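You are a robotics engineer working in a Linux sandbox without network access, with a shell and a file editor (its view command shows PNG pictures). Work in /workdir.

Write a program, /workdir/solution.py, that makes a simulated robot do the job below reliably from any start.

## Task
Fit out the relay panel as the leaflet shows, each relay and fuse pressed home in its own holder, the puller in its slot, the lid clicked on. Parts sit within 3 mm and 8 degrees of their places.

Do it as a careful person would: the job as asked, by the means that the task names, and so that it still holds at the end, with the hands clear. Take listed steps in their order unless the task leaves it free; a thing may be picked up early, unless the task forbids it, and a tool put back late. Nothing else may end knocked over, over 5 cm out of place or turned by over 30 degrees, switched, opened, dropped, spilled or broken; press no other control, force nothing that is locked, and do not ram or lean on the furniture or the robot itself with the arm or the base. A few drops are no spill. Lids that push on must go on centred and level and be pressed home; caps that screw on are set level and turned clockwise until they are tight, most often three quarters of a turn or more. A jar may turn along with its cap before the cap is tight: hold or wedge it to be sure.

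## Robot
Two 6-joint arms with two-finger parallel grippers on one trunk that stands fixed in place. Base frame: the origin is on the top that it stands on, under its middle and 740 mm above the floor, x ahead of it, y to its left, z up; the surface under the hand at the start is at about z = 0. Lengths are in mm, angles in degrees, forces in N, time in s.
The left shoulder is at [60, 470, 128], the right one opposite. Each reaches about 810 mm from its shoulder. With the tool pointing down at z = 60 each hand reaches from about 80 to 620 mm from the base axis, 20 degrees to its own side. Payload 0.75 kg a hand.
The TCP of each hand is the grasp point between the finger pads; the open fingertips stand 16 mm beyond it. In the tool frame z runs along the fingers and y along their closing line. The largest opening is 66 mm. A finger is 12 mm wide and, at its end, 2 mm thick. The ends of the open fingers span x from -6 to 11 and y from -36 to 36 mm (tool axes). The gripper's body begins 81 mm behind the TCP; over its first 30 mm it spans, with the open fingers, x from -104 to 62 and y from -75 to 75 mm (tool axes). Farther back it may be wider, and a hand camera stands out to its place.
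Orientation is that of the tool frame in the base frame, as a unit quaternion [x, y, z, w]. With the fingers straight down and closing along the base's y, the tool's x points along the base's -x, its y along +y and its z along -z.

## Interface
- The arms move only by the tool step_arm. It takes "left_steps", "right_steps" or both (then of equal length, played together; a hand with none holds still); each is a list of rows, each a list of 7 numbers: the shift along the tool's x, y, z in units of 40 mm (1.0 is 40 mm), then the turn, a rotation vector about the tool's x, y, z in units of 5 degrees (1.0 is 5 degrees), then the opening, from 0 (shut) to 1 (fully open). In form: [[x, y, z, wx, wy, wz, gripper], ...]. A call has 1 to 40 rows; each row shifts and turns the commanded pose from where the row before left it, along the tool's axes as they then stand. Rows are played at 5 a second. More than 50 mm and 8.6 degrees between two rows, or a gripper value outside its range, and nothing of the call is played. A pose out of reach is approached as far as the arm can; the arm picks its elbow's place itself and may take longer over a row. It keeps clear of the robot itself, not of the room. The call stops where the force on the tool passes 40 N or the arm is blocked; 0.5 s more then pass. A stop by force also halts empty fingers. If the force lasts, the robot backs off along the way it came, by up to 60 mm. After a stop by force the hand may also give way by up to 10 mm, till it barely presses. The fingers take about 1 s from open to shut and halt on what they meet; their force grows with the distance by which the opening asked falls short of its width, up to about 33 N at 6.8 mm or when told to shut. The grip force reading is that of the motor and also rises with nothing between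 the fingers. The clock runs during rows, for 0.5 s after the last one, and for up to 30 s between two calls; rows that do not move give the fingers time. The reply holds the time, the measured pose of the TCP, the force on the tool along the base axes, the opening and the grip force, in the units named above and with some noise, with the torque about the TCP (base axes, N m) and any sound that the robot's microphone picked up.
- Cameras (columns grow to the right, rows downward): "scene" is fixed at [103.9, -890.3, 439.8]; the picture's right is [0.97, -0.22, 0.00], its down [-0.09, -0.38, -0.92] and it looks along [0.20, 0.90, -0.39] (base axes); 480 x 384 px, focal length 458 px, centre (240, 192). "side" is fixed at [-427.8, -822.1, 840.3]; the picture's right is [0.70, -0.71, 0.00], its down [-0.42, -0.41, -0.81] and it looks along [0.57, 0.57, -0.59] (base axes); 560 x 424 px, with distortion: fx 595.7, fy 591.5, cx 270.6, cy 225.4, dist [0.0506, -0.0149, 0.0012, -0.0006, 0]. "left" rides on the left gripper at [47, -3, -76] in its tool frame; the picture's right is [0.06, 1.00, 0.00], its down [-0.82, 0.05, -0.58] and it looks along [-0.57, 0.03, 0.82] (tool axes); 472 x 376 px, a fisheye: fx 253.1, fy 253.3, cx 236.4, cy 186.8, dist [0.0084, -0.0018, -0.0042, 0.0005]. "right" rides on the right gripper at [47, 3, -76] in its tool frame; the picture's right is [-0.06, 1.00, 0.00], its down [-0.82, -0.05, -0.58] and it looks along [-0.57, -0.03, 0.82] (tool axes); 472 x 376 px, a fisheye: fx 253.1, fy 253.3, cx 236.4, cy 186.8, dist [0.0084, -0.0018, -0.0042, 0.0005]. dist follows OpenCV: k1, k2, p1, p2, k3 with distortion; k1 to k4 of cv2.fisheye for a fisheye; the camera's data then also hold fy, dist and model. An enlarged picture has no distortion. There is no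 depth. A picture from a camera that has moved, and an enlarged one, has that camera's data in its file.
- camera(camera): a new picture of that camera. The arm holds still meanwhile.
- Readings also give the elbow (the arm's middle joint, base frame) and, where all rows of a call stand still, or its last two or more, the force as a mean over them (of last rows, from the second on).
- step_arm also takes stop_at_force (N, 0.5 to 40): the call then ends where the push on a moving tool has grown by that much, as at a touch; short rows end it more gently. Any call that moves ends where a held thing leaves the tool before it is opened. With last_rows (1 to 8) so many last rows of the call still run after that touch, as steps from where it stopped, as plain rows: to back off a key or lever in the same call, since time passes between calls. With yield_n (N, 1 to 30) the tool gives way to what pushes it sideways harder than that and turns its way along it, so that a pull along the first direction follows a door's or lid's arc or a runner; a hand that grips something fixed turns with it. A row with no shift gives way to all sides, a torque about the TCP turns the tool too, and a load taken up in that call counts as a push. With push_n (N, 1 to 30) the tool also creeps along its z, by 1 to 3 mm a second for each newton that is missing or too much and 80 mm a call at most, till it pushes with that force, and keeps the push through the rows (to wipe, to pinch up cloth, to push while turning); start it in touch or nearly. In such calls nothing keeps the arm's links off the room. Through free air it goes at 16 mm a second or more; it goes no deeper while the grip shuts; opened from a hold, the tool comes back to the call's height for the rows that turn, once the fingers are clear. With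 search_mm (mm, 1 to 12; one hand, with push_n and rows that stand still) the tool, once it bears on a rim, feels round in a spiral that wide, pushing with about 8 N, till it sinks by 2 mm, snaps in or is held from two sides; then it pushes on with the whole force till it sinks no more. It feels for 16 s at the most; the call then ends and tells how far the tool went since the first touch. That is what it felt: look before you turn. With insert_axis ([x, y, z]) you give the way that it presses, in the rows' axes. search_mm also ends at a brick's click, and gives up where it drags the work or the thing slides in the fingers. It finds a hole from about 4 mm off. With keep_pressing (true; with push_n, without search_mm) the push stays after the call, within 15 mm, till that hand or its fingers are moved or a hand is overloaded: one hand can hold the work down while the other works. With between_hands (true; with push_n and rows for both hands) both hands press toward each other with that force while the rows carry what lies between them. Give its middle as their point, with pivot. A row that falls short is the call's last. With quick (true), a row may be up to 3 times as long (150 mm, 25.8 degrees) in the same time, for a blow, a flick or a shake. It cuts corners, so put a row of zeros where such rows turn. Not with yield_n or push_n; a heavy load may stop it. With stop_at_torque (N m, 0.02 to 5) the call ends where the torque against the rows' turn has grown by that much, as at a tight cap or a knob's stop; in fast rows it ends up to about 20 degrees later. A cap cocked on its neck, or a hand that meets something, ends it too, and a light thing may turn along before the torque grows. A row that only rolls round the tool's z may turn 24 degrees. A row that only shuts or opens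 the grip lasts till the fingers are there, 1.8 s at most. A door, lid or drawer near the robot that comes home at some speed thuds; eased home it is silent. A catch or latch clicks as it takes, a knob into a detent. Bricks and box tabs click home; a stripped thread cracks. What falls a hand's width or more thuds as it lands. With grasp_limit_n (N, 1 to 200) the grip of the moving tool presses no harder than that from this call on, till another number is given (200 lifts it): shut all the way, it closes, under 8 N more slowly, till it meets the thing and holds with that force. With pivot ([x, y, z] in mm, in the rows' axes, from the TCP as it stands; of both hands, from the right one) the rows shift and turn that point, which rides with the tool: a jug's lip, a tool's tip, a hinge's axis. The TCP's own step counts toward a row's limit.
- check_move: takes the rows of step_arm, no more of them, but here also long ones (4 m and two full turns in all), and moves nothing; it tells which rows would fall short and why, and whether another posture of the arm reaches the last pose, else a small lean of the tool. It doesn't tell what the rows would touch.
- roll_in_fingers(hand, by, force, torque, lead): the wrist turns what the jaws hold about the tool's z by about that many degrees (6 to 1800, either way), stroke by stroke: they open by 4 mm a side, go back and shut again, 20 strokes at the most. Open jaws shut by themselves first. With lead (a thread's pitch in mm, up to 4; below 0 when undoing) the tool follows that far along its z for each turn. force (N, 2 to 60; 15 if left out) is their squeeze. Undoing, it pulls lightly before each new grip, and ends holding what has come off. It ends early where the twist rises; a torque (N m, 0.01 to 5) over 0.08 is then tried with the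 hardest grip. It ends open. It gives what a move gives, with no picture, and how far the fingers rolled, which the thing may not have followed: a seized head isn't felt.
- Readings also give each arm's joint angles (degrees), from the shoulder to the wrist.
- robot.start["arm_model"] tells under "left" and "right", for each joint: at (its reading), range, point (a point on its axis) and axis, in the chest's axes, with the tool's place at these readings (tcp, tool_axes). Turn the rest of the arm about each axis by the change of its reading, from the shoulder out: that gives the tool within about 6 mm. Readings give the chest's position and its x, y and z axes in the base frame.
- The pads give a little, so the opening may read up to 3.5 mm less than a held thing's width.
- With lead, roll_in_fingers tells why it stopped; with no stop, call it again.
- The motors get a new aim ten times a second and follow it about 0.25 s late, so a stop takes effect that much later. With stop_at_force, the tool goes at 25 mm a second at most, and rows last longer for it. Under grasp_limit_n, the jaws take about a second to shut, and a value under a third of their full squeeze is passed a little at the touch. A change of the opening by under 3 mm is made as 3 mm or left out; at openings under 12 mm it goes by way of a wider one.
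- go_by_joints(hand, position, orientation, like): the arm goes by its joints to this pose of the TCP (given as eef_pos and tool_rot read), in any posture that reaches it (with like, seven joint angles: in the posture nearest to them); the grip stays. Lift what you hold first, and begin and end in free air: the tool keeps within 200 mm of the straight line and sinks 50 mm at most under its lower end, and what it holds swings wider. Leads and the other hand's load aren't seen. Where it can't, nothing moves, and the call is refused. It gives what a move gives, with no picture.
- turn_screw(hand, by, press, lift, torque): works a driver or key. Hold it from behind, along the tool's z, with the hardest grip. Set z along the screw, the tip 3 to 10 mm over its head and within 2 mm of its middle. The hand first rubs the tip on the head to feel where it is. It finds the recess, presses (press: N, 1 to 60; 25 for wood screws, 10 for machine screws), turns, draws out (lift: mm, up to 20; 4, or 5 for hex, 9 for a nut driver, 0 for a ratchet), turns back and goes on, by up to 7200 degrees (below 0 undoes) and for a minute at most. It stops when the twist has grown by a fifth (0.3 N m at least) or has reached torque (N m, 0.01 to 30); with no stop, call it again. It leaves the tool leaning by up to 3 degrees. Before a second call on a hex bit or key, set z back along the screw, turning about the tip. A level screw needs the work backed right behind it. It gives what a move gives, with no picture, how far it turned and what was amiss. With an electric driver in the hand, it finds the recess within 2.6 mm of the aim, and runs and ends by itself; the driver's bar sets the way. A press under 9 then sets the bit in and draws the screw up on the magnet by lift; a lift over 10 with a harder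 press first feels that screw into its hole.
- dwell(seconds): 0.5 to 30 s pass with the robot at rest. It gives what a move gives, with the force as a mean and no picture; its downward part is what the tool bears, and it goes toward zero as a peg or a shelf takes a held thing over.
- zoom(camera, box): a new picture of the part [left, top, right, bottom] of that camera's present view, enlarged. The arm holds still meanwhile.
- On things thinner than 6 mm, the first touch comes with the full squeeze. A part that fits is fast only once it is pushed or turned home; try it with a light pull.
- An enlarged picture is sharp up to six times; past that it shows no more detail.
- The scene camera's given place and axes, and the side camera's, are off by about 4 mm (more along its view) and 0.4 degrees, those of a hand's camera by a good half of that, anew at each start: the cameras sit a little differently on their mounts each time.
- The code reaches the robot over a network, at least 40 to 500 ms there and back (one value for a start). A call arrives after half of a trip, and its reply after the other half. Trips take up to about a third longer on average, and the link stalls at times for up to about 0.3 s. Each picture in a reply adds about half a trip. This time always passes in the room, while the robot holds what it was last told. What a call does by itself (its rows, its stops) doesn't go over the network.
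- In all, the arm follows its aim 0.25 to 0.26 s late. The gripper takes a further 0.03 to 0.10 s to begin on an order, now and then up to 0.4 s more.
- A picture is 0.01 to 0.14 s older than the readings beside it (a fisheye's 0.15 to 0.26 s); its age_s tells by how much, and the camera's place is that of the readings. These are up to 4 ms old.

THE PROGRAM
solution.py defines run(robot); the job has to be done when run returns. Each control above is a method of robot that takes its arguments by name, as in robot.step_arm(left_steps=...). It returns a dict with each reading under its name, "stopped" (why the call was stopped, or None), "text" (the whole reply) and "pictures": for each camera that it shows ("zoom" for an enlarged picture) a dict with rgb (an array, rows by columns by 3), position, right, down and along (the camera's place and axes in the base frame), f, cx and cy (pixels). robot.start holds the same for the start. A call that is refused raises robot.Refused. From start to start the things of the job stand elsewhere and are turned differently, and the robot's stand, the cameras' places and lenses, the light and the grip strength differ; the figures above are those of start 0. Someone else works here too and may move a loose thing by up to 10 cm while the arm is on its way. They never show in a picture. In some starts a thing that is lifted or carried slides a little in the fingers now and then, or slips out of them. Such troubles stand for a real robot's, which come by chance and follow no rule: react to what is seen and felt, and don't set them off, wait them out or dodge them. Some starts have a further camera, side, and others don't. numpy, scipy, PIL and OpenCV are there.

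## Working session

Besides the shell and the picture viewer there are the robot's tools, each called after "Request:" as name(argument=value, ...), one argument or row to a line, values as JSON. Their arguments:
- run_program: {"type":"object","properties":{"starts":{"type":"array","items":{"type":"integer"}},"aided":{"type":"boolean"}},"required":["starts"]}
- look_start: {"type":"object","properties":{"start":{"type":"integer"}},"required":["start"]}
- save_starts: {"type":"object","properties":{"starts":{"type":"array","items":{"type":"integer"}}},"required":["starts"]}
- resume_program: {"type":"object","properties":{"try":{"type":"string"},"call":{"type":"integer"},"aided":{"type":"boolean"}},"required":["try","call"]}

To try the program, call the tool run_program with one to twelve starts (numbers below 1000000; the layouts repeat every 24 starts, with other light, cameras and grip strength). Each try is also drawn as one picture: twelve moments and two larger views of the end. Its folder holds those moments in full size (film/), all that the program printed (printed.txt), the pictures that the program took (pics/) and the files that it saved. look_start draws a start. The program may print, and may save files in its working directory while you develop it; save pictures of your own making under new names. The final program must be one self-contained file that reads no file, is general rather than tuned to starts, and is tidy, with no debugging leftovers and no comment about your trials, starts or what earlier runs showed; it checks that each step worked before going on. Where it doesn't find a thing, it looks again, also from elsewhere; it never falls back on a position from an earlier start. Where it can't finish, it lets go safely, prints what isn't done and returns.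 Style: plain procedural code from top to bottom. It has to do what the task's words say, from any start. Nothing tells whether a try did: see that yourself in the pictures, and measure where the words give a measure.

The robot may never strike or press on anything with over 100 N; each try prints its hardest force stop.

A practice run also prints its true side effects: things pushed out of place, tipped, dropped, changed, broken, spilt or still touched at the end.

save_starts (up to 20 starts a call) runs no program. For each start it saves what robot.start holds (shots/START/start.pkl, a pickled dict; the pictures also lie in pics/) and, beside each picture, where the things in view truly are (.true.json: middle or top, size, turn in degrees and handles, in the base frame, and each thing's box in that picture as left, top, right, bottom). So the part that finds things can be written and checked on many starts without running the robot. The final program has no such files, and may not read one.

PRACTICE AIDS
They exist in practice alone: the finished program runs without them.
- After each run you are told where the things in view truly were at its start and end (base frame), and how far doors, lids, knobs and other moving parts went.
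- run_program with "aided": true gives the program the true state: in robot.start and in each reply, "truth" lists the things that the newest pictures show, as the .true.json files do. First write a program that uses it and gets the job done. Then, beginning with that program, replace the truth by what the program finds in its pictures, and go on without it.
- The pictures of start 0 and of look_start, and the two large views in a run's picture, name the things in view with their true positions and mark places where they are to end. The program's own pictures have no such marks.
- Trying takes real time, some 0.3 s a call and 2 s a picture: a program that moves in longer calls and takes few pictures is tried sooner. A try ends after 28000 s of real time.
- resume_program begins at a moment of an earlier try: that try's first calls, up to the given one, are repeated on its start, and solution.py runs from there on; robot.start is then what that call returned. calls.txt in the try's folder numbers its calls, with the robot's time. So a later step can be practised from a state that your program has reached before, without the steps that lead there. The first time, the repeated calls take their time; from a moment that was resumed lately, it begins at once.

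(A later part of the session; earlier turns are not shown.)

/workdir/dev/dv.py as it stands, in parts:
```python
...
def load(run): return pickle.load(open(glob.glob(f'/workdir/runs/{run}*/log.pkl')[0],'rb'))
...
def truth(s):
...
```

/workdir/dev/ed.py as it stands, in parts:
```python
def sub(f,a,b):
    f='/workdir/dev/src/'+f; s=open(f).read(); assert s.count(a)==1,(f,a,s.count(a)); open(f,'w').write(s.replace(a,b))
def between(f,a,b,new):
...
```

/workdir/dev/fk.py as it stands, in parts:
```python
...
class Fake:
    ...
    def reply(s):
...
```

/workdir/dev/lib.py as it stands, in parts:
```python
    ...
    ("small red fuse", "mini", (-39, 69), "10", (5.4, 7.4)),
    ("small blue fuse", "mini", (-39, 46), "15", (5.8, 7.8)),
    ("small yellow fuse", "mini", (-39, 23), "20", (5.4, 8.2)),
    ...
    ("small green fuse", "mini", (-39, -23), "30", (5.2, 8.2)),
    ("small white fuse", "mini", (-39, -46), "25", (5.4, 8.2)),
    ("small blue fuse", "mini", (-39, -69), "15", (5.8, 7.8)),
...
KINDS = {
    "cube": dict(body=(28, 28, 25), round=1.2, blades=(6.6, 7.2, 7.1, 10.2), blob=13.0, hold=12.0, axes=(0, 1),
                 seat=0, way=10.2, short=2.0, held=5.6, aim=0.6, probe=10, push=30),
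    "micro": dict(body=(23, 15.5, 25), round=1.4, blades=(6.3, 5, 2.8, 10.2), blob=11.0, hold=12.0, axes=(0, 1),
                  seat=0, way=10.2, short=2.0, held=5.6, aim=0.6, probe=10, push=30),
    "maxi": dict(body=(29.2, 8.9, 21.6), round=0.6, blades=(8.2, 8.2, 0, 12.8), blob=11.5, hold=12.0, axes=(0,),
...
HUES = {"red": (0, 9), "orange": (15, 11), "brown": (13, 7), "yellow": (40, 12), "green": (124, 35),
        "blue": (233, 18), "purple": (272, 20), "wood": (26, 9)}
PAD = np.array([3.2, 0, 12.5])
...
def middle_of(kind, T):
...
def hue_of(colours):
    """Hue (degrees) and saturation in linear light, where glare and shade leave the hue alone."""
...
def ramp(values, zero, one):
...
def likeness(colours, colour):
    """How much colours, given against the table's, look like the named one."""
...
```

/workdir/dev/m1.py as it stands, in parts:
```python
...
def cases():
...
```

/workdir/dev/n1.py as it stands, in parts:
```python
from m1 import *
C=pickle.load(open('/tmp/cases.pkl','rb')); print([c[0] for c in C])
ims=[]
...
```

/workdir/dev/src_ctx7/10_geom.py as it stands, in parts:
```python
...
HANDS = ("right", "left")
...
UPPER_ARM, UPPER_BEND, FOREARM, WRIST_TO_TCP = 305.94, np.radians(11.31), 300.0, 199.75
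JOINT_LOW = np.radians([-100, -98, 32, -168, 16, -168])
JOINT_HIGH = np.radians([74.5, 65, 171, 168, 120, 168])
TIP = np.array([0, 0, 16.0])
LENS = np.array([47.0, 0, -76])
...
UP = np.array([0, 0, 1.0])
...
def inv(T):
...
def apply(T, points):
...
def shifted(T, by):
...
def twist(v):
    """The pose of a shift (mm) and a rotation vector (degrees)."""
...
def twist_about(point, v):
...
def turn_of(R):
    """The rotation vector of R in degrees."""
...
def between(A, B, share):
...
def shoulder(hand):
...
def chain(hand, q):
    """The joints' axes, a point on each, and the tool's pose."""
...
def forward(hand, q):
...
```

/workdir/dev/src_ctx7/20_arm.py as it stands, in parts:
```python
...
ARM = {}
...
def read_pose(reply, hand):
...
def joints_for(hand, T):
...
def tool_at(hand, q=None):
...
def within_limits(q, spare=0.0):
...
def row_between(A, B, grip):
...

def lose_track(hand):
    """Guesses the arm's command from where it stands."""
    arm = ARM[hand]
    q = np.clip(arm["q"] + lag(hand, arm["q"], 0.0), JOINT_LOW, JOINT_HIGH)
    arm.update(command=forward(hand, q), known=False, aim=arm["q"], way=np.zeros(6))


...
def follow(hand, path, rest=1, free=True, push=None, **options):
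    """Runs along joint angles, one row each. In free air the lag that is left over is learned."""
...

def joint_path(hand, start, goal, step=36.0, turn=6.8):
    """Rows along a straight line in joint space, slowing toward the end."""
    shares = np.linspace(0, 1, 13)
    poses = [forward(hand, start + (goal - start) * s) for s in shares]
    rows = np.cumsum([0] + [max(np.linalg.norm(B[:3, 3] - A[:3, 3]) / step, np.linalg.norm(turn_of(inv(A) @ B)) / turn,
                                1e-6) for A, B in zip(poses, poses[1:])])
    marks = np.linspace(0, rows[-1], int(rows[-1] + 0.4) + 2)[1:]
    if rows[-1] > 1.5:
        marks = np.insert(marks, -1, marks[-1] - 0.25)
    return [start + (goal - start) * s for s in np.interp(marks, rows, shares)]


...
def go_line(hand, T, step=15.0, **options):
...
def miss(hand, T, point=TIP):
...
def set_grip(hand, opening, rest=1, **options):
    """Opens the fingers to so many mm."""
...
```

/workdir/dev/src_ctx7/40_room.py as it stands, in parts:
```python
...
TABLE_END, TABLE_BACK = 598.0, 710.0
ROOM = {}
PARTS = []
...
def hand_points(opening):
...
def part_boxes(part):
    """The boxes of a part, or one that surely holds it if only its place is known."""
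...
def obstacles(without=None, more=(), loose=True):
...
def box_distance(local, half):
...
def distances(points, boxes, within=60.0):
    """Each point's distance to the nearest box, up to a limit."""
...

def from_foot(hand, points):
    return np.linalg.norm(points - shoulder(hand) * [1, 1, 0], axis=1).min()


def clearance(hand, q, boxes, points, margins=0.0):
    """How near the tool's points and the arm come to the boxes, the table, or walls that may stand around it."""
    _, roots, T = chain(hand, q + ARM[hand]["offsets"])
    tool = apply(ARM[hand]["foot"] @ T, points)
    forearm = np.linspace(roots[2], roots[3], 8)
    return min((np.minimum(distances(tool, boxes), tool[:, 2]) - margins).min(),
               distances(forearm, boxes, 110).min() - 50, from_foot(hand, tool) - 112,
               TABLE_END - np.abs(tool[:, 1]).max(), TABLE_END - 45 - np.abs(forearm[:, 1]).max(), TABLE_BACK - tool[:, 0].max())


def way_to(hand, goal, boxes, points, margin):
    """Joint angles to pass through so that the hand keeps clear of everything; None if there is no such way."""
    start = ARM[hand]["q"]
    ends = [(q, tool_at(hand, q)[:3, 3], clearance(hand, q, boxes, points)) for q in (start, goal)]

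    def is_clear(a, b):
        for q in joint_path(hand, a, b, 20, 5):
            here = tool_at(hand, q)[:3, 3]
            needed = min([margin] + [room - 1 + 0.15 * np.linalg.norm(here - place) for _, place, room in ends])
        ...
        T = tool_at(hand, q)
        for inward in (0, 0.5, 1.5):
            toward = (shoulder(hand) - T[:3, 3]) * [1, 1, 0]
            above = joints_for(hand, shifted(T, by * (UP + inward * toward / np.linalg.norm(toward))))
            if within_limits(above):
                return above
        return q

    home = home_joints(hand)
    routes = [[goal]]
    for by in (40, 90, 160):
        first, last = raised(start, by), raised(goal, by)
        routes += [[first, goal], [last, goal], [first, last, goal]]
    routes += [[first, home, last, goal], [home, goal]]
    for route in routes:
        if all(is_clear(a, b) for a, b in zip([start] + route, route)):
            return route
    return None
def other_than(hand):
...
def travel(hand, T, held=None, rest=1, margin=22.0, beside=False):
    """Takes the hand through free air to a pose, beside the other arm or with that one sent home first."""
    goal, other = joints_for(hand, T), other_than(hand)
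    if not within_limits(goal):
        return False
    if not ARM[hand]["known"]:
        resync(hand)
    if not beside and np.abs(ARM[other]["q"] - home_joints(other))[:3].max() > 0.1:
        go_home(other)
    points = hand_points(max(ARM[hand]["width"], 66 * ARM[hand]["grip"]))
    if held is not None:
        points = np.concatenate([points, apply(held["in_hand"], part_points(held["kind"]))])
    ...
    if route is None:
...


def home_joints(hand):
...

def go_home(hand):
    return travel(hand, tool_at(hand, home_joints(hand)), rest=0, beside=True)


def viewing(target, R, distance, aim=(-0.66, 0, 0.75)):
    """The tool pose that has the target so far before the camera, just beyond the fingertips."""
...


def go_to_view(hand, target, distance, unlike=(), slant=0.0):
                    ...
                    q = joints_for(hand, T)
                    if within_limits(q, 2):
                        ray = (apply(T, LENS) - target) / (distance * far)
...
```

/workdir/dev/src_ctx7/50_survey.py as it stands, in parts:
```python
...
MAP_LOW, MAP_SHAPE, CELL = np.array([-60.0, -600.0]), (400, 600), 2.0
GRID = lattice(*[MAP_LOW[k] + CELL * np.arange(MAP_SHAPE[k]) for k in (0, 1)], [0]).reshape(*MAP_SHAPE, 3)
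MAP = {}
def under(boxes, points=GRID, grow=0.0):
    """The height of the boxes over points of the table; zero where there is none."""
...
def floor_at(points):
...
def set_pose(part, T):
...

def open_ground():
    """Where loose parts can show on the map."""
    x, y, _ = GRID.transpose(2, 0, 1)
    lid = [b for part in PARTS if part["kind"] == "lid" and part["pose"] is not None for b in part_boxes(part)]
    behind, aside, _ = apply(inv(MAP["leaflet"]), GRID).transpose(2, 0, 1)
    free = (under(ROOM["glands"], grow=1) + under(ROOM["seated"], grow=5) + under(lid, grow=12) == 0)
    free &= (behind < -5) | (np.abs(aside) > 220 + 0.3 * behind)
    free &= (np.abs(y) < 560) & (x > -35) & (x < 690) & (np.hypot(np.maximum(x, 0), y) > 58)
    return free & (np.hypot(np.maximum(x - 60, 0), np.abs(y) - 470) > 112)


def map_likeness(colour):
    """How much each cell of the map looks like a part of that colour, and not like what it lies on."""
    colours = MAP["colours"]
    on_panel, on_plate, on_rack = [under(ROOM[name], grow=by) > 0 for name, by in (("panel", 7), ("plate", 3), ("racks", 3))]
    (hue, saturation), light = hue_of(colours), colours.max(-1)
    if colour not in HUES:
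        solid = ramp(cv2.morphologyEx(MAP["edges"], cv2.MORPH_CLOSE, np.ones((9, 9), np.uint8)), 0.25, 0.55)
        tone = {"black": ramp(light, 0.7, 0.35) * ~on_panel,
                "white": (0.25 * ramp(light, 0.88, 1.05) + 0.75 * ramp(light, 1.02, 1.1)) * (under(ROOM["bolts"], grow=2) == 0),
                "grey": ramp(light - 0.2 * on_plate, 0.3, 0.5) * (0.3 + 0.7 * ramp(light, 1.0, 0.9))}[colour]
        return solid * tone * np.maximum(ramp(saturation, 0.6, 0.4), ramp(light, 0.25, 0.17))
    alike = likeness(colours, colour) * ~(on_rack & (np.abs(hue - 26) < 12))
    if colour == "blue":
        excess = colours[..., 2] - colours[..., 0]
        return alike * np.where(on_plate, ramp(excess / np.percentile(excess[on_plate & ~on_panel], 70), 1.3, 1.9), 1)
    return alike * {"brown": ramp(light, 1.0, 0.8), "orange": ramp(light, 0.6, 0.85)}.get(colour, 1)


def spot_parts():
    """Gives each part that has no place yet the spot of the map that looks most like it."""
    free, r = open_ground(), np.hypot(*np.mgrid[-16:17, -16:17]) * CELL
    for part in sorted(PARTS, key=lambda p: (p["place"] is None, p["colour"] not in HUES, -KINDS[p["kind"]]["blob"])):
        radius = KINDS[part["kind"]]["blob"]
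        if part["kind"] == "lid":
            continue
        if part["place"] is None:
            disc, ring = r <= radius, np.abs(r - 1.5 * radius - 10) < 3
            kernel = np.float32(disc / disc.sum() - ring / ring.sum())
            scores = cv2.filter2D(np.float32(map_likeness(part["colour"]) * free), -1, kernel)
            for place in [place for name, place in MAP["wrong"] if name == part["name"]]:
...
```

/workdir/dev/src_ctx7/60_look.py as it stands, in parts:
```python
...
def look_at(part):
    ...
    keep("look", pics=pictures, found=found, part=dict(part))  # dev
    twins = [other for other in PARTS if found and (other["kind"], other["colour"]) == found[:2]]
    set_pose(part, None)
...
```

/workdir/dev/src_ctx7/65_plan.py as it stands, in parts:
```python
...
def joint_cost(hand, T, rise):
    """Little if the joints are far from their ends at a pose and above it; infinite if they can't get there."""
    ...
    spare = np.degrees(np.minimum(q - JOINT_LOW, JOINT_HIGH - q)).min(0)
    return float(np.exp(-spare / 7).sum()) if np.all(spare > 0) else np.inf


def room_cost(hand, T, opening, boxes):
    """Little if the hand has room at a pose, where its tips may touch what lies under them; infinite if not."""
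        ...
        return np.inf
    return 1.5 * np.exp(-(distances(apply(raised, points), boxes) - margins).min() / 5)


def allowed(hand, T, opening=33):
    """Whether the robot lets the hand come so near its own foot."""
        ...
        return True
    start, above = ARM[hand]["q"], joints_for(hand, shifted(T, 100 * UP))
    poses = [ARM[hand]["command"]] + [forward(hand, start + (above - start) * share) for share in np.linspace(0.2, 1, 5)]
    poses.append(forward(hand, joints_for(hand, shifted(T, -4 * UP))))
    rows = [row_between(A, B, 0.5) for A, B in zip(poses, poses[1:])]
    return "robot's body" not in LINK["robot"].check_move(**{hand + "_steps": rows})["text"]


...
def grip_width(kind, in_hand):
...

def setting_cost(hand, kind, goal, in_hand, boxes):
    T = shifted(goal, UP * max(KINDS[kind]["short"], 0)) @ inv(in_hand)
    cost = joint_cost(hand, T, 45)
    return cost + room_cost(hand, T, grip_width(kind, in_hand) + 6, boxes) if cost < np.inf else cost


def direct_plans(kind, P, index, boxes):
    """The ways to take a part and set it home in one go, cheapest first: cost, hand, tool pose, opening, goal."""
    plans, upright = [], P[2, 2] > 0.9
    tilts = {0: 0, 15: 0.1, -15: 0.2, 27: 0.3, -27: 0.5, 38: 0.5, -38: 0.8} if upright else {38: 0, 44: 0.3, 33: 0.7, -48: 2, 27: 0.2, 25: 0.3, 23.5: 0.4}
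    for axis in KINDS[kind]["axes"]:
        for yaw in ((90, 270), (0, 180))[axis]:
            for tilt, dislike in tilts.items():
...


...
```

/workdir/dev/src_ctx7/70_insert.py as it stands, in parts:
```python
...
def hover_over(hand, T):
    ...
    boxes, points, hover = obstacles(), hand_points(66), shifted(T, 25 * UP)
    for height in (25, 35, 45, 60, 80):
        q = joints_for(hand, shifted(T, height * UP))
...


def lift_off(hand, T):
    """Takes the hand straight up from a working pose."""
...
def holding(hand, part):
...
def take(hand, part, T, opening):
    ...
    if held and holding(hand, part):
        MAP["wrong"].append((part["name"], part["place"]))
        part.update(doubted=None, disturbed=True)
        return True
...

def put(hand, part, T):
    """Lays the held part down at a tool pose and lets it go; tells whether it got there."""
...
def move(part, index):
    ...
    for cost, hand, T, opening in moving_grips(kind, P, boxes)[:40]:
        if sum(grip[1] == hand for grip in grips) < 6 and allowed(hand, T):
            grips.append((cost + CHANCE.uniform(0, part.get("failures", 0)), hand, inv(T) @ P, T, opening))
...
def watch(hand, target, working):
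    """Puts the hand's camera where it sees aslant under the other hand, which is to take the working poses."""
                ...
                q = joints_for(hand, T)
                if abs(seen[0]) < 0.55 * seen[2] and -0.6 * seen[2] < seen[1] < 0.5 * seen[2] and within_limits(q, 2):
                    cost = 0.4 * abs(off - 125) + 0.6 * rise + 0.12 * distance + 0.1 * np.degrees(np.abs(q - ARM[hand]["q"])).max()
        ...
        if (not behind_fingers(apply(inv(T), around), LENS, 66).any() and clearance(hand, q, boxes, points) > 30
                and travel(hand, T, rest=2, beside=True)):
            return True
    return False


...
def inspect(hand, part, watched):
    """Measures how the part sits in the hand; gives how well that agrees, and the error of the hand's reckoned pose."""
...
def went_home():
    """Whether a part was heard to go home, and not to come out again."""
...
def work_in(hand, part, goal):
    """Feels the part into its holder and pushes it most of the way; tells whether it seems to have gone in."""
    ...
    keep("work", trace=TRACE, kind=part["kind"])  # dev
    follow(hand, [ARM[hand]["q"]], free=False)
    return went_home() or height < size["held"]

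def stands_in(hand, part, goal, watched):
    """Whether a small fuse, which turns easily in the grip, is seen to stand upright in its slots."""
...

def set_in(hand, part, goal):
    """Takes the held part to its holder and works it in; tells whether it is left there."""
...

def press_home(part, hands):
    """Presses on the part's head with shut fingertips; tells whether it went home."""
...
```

```bash
cd /workdir/dev; cat > /tmp/ed1.py <<'E'
import sys; sys.path.insert(0,'/workdir/dev')
from ed import *
# A: limits
sub('10_geom.py','''JOINT_LOW = np.radians([-100, -98, 32, -168, 16, -168])
JOINT_HIGH = np.radians([74.5, 65, 171, 168, 120, 168])
''','''JOINT_LOW = np.radians([-100, -102, 18, -173, 11, -173])
JOINT_HIGH = np.radians([75.7, 68, 178, 173, 124.5, 173])
JOINT_RESERVE = np.array([1.2, 3, 14, 5, 4.5, 5])
''')
sub('40_room.py','if within_limits(q, 2):','if within_limits(q, JOINT_RESERVE + 2):')
sub('70_insert.py','and within_limits(q, 2):','and within_limits(q, JOINT_RESERVE + 2):')
sub('65_plan.py','''    return float(np.exp(-spare / 7).sum()) if np.all(spare > 0) else np.inf''',
'''    return float(np.exp((JOINT_RESERVE - spare) / 7).sum()) if np.all(spare > 0.6) else np.inf''')
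between('65_plan.py','def setting_cost','def direct_plans','''def setting_cost(hand, kind, goal, in_hand, boxes):
    """The cost of setting a part home with a grip; more if the arm could not make up for a little slip."""
    T = shifted(goal, UP * max(KINDS[kind]["short"], 0)) @ inv(in_hand)
    cost = joint_cost(hand, T, 40)
    if cost < np.inf:
        cost += room_cost(hand, T, grip_width(kind, in_hand) + 6, boxes)
    for pitch in (-6, -3, 3, 6) if cost < np.inf else ():
        cost += 0.8 * (not within_limits(joints_for(hand, shifted(T, 30 * UP) @ twist_about(PAD, [0, 0, 0, 0, pitch, 0]))))
    return cost


''')
# B: foot
between('40_room.py','def from_foot','def way_to','''def from_foot(hand, points):
    """How far points lie outside the eight-sided room that the robot keeps free around an arm's foot."""
    x, y, z = np.moveaxis(np.abs(points - shoulder(hand) * [1, 1, 0]), -1, 0)
    return np.maximum.reduce([x - 106, y - 100, 0.707 * (x + y) - 110, z - 85])


def foot_room(hand, q, points):
    return from_foot(hand, apply(forward(hand, q), points)).min()


def clearance(hand, q, boxes, points, margins=0.0):
    """How near the tool's points and the arm come to the boxes, the table, or walls that may stand around it."""
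    _, roots, T = chain(hand, q + ARM[hand]["offsets"])
    tool = apply(ARM[hand]["foot"] @ T, points)
    forearm = np.linspace(roots[2], roots[3], 8)
    return min((np.minimum(distances(tool, boxes), tool[:, 2]) - margins).min(), distances(forearm, boxes, 110).min() - 50,
               foot_room(hand, q, points) + 2 if from_foot(hand, T[:3, 3]) < 150 else np.inf,
               TABLE_END - np.abs(tool[:, 1]).max(), TABLE_END - 45 - np.abs(forearm[:, 1]).max(), TABLE_BACK - tool[:, 0].max())


''')
sub('65_plan.py','''    return 1.5 * np.exp(-(distances(apply(raised, points), boxes) - margins).min() / 5)''',
'''    return 1.5 * np.exp(-(distances(apply(raised, points), boxes) - margins).min() / 5) + 3 * np.exp(-foot_room(hand, q, points) / 5)''')
between('65_plan.py','def allowed','    start, above =','''def allowed(hand, T, opening):
    """Whether the robot lets the hand come so near its own foot. It judges by the fingers as they stand."""
    if foot_room(hand, joints_for(hand, T), hand_points(opening)) > 16:
        return True
    if abs(ARM[hand]["width"] - opening) > 2:
        set_grip(hand, opening)
''')
sub('65_plan.py','''    start, above = ARM[hand]["q"], joints_for(hand, shifted(T, 100 * UP))
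    poses = [ARM[hand]["command"]] + [forward(hand, start + (above - start) * share) for share in np.linspace(0.2, 1, 5)]
    poses.append(forward(hand, joints_for(hand, shifted(T, -4 * UP))))
    rows = [row_between(A, B, 0.5) for A, B in zip(poses, poses[1:])]
''','''    start, above = ARM[hand]["q"], joints_for(hand, shifted(T, 110 * UP))
    poses = [ARM[hand]["command"]] + [forward(hand, start + (above - start) * share) for share in np.linspace(0.2, 1, 5)]
    poses.append(forward(hand, joints_for(hand, T)))
    rows = [row_between(A, B, ARM[hand]["grip"]) for A, B in zip(poses, poses[1:])]
''')
sub('70_insert.py','for height in (25, 35, 45, 60, 80):','for height in (25, 35, 45, 60, 80, 110):')
sub('70_insert.py','< 6 and allowed(hand, T):','< 6 and allowed(hand, T, opening):')
# D: the other arm, stops
sub('40_room.py','''    home = home_joints(hand)
    routes''','''    if ends[1][2] < -3:
        return None
    home = home_joints(hand)
    routes''')
sub('40_room.py','''    if not beside and np.abs(ARM[other]["q"] - home_joints(other))[:3].max() > 0.1:
        go_home(other)
''','''    if not beside and not go_home(other) and go_home(hand, held):
        go_home(other)
''')
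between('40_room.py','def go_home','def viewing','''def go_home(hand, held=None):
    home = home_joints(hand)
    return np.abs(ARM[hand]["q"] - home)[:3].max() < 0.1 or travel(hand, tool_at(hand, home), held, rest=0, beside=True)


''')
sub('20_arm.py','''            lose_track(hand)
            return False
    return True''','''            lose_track(hand)
            if reply["stopped"]:
                arm["command"] = read_pose(reply, hand)
            return False
    return True''')
sub('20_arm.py','''def joint_path(''','''def relax(hand):
    """Commands the arm to where it stands, so that it presses on nothing."""
    for _ in range(2):
        ARM[hand].update(aim=ARM[hand]["q"], way=np.zeros(6))
        follow(hand, [ARM[hand]["q"]], free=False)


def joint_path(''')
sub('70_insert.py','''    follow(hand, [ARM[hand]["q"]], free=False)
    return went_home() or''','''    relax(hand)
    return went_home() or''')
sub('70_insert.py','''                and travel(hand, T, rest=2, beside=True)):
            return True
    return False''','''                and travel(hand, T, rest=2, beside=True)):
            return True
    go_home(hand)
    return False''')
between('70_insert.py','def set_in','def press_home','''def let_go(hand, part, T):
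    """Opens as wide as the neighbours allow and takes the hand off without brushing the part."""
    width, here, boxes = grip_width(part["kind"], part["in_hand"]), tool_at(hand), obstacles(part)
    set_grip(hand, width + next((by for by in (14, 10) if room_cost(hand, shifted(here, UP), width + by + 3, boxes) < np.inf), 6))
    if abs(miss(hand, here, PAD) @ here[:3, 1]) > 1.5:
        go_line(hand, here, free=False)
    go_home(other_than(hand))
    lift_off(hand, T)


def set_in(hand, part, goal):
    """Takes the held part to its holder and works it in; tells whether it is left there."""
    kind, way, other = part["kind"], KINDS[part["kind"]]["way"], other_than(hand)
    above = shifted(goal @ inv(part["in_hand"]), UP * (way + 12))
    if not (any(holding(hand, part) and travel(hand, shifted(above, by * UP), part) for by in (26, 17, 8))
            and go_line(hand, above, 8, rest=2) and holding(hand, part)):
        return False
    framed = above
    watched = watch(other, middle_of(kind, above @ part["in_hand"]), [above, shifted(above, -UP * (way + 12))])
    for aside in ((0, 0), (0, 0), (0, 0.6), (0, -0.6), (0.9, 0), (-0.9, 0)):
        if not holding(hand, part):
            break
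        merit, error = inspect(hand, part, watched)
        aim = inv(error) @ goal @ twist([*aside, 0, 0, 0, 0])
        T = aim @ inv(part["in_hand"])
        lowest = shifted(T, UP * (max(KINDS[kind]["short"], 0) + 1))
        if merit < 0.35 or room_cost(hand, lowest, grip_width(kind, part["in_hand"]) + 6, obstacles(part)) == np.inf:
            break
        above = shifted(T, UP * (way + 12))
        if np.linalg.norm(turn_of(inv(framed) @ above)) > 6:
            framed = above
            watched = watch(other, middle_of(kind, above @ part["in_hand"]), [above, T, tool_at(hand)])
        if work_in(hand, part, aim) and (kind != "mini" or went_home() or stands_in(hand, part, goal, watched)):
            set_pose(part, goal)
            let_go(hand, part, T)
            return True
        go_line(hand, above, 5, rest=2)
    go_home(other)
    lift_off(hand, tool_at(hand))
    return False


''')
# C: seated parts aren't loose ones
sub('60_look.py','''    twins = [other''','''    if found and any(box_distance(apply(inv(frame), middle_of(found[0], found[2])), half) < 3.5 for frame, half in ROOM["seated"]):
        found = None
    twins = [other''')
# E: spotting
between('50_survey.py','def open_ground','','''def open_ground():
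    """Where loose parts can show on the map."""
    x, y, _ = GRID.transpose(2, 0, 1)
    lid = [b for part in PARTS if part["kind"] == "lid" and part["pose"] is not None for b in part_boxes(part)]
    behind, aside, _ = apply(inv(MAP["leaflet"]), GRID).transpose(2, 0, 1)
    free = (under(ROOM["glands"], grow=1) + under(ROOM["seated"], grow=5) + under(lid, grow=12) == 0)
    free &= (behind < -5) | (np.abs(aside) > 220 + 0.3 * behind)
    free &= (np.abs(y) < 560) & (x > -35) & (x < 690) & (np.hypot(np.maximum(x, 0), y) > 58)
    return free & (np.minimum(*[from_foot(hand, GRID) for hand in HANDS]) > 2) & ((x > 60) | (np.abs(y) < 358))


def map_likeness(colour):
    """How much each cell of the map looks like a part of that colour, and not like what it lies on.
    Since glare can wash a colour out, any thing on the bare table looks a little like every part."""
    colours = MAP["colours"]
    on_panel, on_plate, on_rack = [under(ROOM[name], grow=by) > 0 for name, by in (("panel", 7), ("plate", 3), ("racks", 3))]
    (hue, saturation), light = hue_of(colours), colours.max(-1)
    if colour in HUES:
        alike = likeness(colours, colour) * ~(on_rack & (np.abs(hue - 26) < 12))
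        alike *= {"brown": ramp(light, 1.0, 0.8), "orange": ramp(light, 0.6, 0.85)}.get(colour, 1)
    else:
        alike = {"black": ramp(light, 0.7, 0.35) * ~on_panel,
                 "white": (0.4 * ramp(light, 0.75, 0.9) + 0.6 * ramp(light, 0.95, 1.1)) * (under(ROOM["bolts"], grow=2) == 0),
                 "grey": ramp(light - 0.2 * on_plate, 0.2, 0.4) * (0.4 + 0.6 * ramp(light, 1.0, 0.9))}[colour]
        alike = alike * np.maximum(ramp(saturation, 0.6, 0.4), ramp(light, 0.25, 0.17))
    if colour == "blue":
        excess = colours[..., 2] - colours[..., 0]
        alike *= np.where(on_plate, ramp(excess / np.percentile(excess[on_plate & ~on_panel], 70), 1.3, 1.9), 1)
    solid = ramp(cv2.morphologyEx(MAP["edges"], cv2.MORPH_CLOSE, np.ones((9, 9), np.uint8)), 0.25, 0.55)
    bare = under(ROOM["plate"] + ROOM["racks"] + ROOM["glands"], grow=9) == 0
    return np.where(on_plate | on_rack, alike * np.where(on_panel, 0.35, 0.7), solid * np.maximum(alike, 0.28 * bare))


def spot_parts():
    """Gives each part that has no place yet the spot of the map that looks most like it, the clear cases first."""
    free, r, likenesses = open_ground(), np.hypot(*np.mgrid[-16:17, -16:17]) * CELL, {}
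    for least in (np.inf, 0.4, 0.12):
        for part in sorted(PARTS, key=lambda p: (p["colour"] not in HUES, -KINDS[p["kind"]]["blob"])):
            radius, colour = KINDS[part["kind"]]["blob"], part["colour"]
            if part["place"] is None and part["kind"] != "lid" and least < np.inf:
                if colour not in likenesses:
                    likenesses[colour] = map_likeness(colour)
                disc, ring = r <= radius, np.abs(r - 1.5 * radius - 10) < 3
                scores = cv2.filter2D(np.float32(likenesses[colour] * free), -1, np.float32(disc / disc.sum() - ring / ring.sum()))
                for place in [place for name, place in MAP["wrong"] if name == part["name"]]:
                    scores[np.linalg.norm((GRID - place)[..., :2], axis=2) < 20] = -1
                i, j = np.unravel_index(cv2.GaussianBlur(scores, (0, 0), 1.5).argmax(), MAP_SHAPE)
                if scores[i, j] > least:
                    part["place"] = GRID[i, j] + UP * (floor_at(GRID[i, j]) + KINDS[part["kind"]]["body"][1] / 2)
                    part["score"] = scores[i, j]  # dev
            if part["place"] is not None and part["kind"] != "lid":
                free &= np.linalg.norm((GRID - part["place"])[..., :2], axis=2) > radius + 12


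def wipe(part):
    """Takes a part that has been picked up off the map."""
    gone = np.linalg.norm((GRID - part["place"])[..., :2], axis=2) < KINDS[part["kind"]]["blob"] + 14
    MAP["colours"][gone], MAP["edges"][gone] = 1.0, 0.0

''')
sub('70_insert.py','''        MAP["wrong"].append((part["name"], part["place"]))
        part.update(doubted''','''        wipe(part)
        part.update(doubted''')
E
python3 /tmp/ed1.py; python3 build.py; cat > n3.py <<'E'
from n2 import *
import time
bad=0;tot=0; ims=[]; SC={}
C=pickle.load(open('/tmp/cases.pkl','rb'))
for d,st,T in C:
    put(st); s=int(d.split('start')[1]); TT=truth(s)
    for p in PARTS:
        if p['kind'] not in('lid','puller'): p['place']=None; p['pose']=None
    t=time.time(); spot_parts(); t=time.time()-t; out=[]
    for p in PARTS:
        if p['kind'] in('lid','puller'): continue
        ref=[m for n,m in TT if n==p['name']]
        if p['name']=='small white fuse' and T.get(p['name']) is not None: ref=[T[p['name']]]
        SC.setdefault(p['name'],[]).append(p.get('score',0))
        if p['place'] is None: out.append((p['name'],None)); continue
        if ref and min(np.linalg.norm((p['place']-m)[:2]) for m in ref)>16 and not(p['name']=='small blue fuse'): out.append((p['name'],p['place'].round().tolist(),ref[0].round().tolist(),round(p['score'],2)))
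    print(d,'%.1f'%t,out)
for k,v in SC.items(): print(k,np.percentile(v,[0,10,50]))
E
python3 n3.py
```

```text
Traceback (most recent call last):
  File "/workdir/dev/n3.py", line 16, in <module>
    if ref and min(np.linalg.norm((p['place']-m)[:2]) for m in ref)>16 and not(p['name']=='small blue fuse'): out.append((p['name'],p['place'].round().tolist(),ref[0].round().tolist(),round(p['score'],2)))
                                                                                                                                                                                              ~^^^^^^^^^
KeyError: 'score'
```

```bash
cd /workdir/dev; wc -l src/*; cat src/90_main.py
```

```text
   157 src/10_geom.py
   235 src/20_arm.py
   155 src/30_panel.py
    61 src/35_kinds.py
   213 src/40_room.py
   201 src/50_survey.py
   237 src/55_fit.py
   190 src/60_look.py
   178 src/65_plan.py
   351 src/70_insert.py
    74 src/90_main.py
  2052 total


# ---------------------------------------------------------------- the job

PATIENCE = 9000


def make_room(part):
    """Looks at the part's neighbours, or else moves the nearest one away; tells whether anything changed."""
    if not moving_grips(part["kind"], part["pose"], obstacles(loose=False)):
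        return False
    near = [other for other in PARTS if other is not part and other["kind"] not in ("lid", "puller")
            and other["place"] is not None and np.linalg.norm(other["place"] - part["place"]) < 75]
    for other in sorted(near, key=lambda o: (o["pose"] is not None, np.linalg.norm(o["place"] - part["place"]))):
        if other["pose"] is None:
            look_at(other)
            return True
        holder = [k for k, (name, *_) in enumerate(HOLDERS) if name == other["name"] and k not in PANEL["filled"]]
        if look_at(other) and move(other, holder[0]):
            return True
    return False


def fit(name, index):
    """Brings a part of that name home to a holder (the lid has no index); tells whether it sits there."""
    for _ in range(12):
        part = find(name) if LINK["clock"] < PATIENCE else None
        if part is None:
            return False
        kind = part["kind"]
        plans = direct_plans(kind, part["pose"], index, obstacles(part)) if is_level(part["pose"]) else []
        plan = next((plan for plan in plans[:6] if allowed(plan[1], plan[2])), None)
        if plan is None or (plan[0] > 3.5 or part.get("failures", 0) % 3 == 2) and kind not in ("lid", "puller") and not part.get("staged"):
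            part["staged"] = True
            if kind != "lid" and (move(part, index) or plan is None and (make_room(part) or drag(part))):
                continue
            if plan is None:
                return False
        _, hand, T, opening, goal = plan
        say("direct", hand, plan[0], round(np.degrees(np.arccos(-T[2, 2]))))  # dev
        if take(hand, part, T, opening):
            if not set_in(hand, part, goal):
                put_aside(hand, part, index)
            elif kind == "puller" or went_home() or press_home(part, [hand, other_than(hand)]):
                PARTS[:] = [other for other in PARTS if other is not part]
                ROOM["seated"] += part_boxes(part)[:1]
                PANEL["filled"][index] = True
                return True
        part.update(failures=part.get("failures", 0) + 1, staged=False)
    return False


def run(robot):
    wake_arms(robot)
    draw_panel()
    PARTS[:] = [dict(name=name, kind=kind, colour=colour_of(name), place=None, pose=None)
                for name, kind, *_ in HOLDERS + [("lid", "lid")]]
    if not get_bearings():
        print("Nothing is done: the panel, the racks or the leaflet could not be made out.")
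        return
    fit_all()


def fit_all():
    for index, (name, *_) in list(enumerate(HOLDERS)) * 2:
        if index not in PANEL["filled"]:
            mark(index)  # dev
            fit(name, index)
    if len(PANEL["filled"]) == len(HOLDERS):
        mark(None)  # dev
        fit("lid", None)
    for hand in HANDS:
        go_home(hand)
    print("Not done: " + ", ".join(part["name"] for part in PARTS) if PARTS else "The panel is fitted out and closed.")
```

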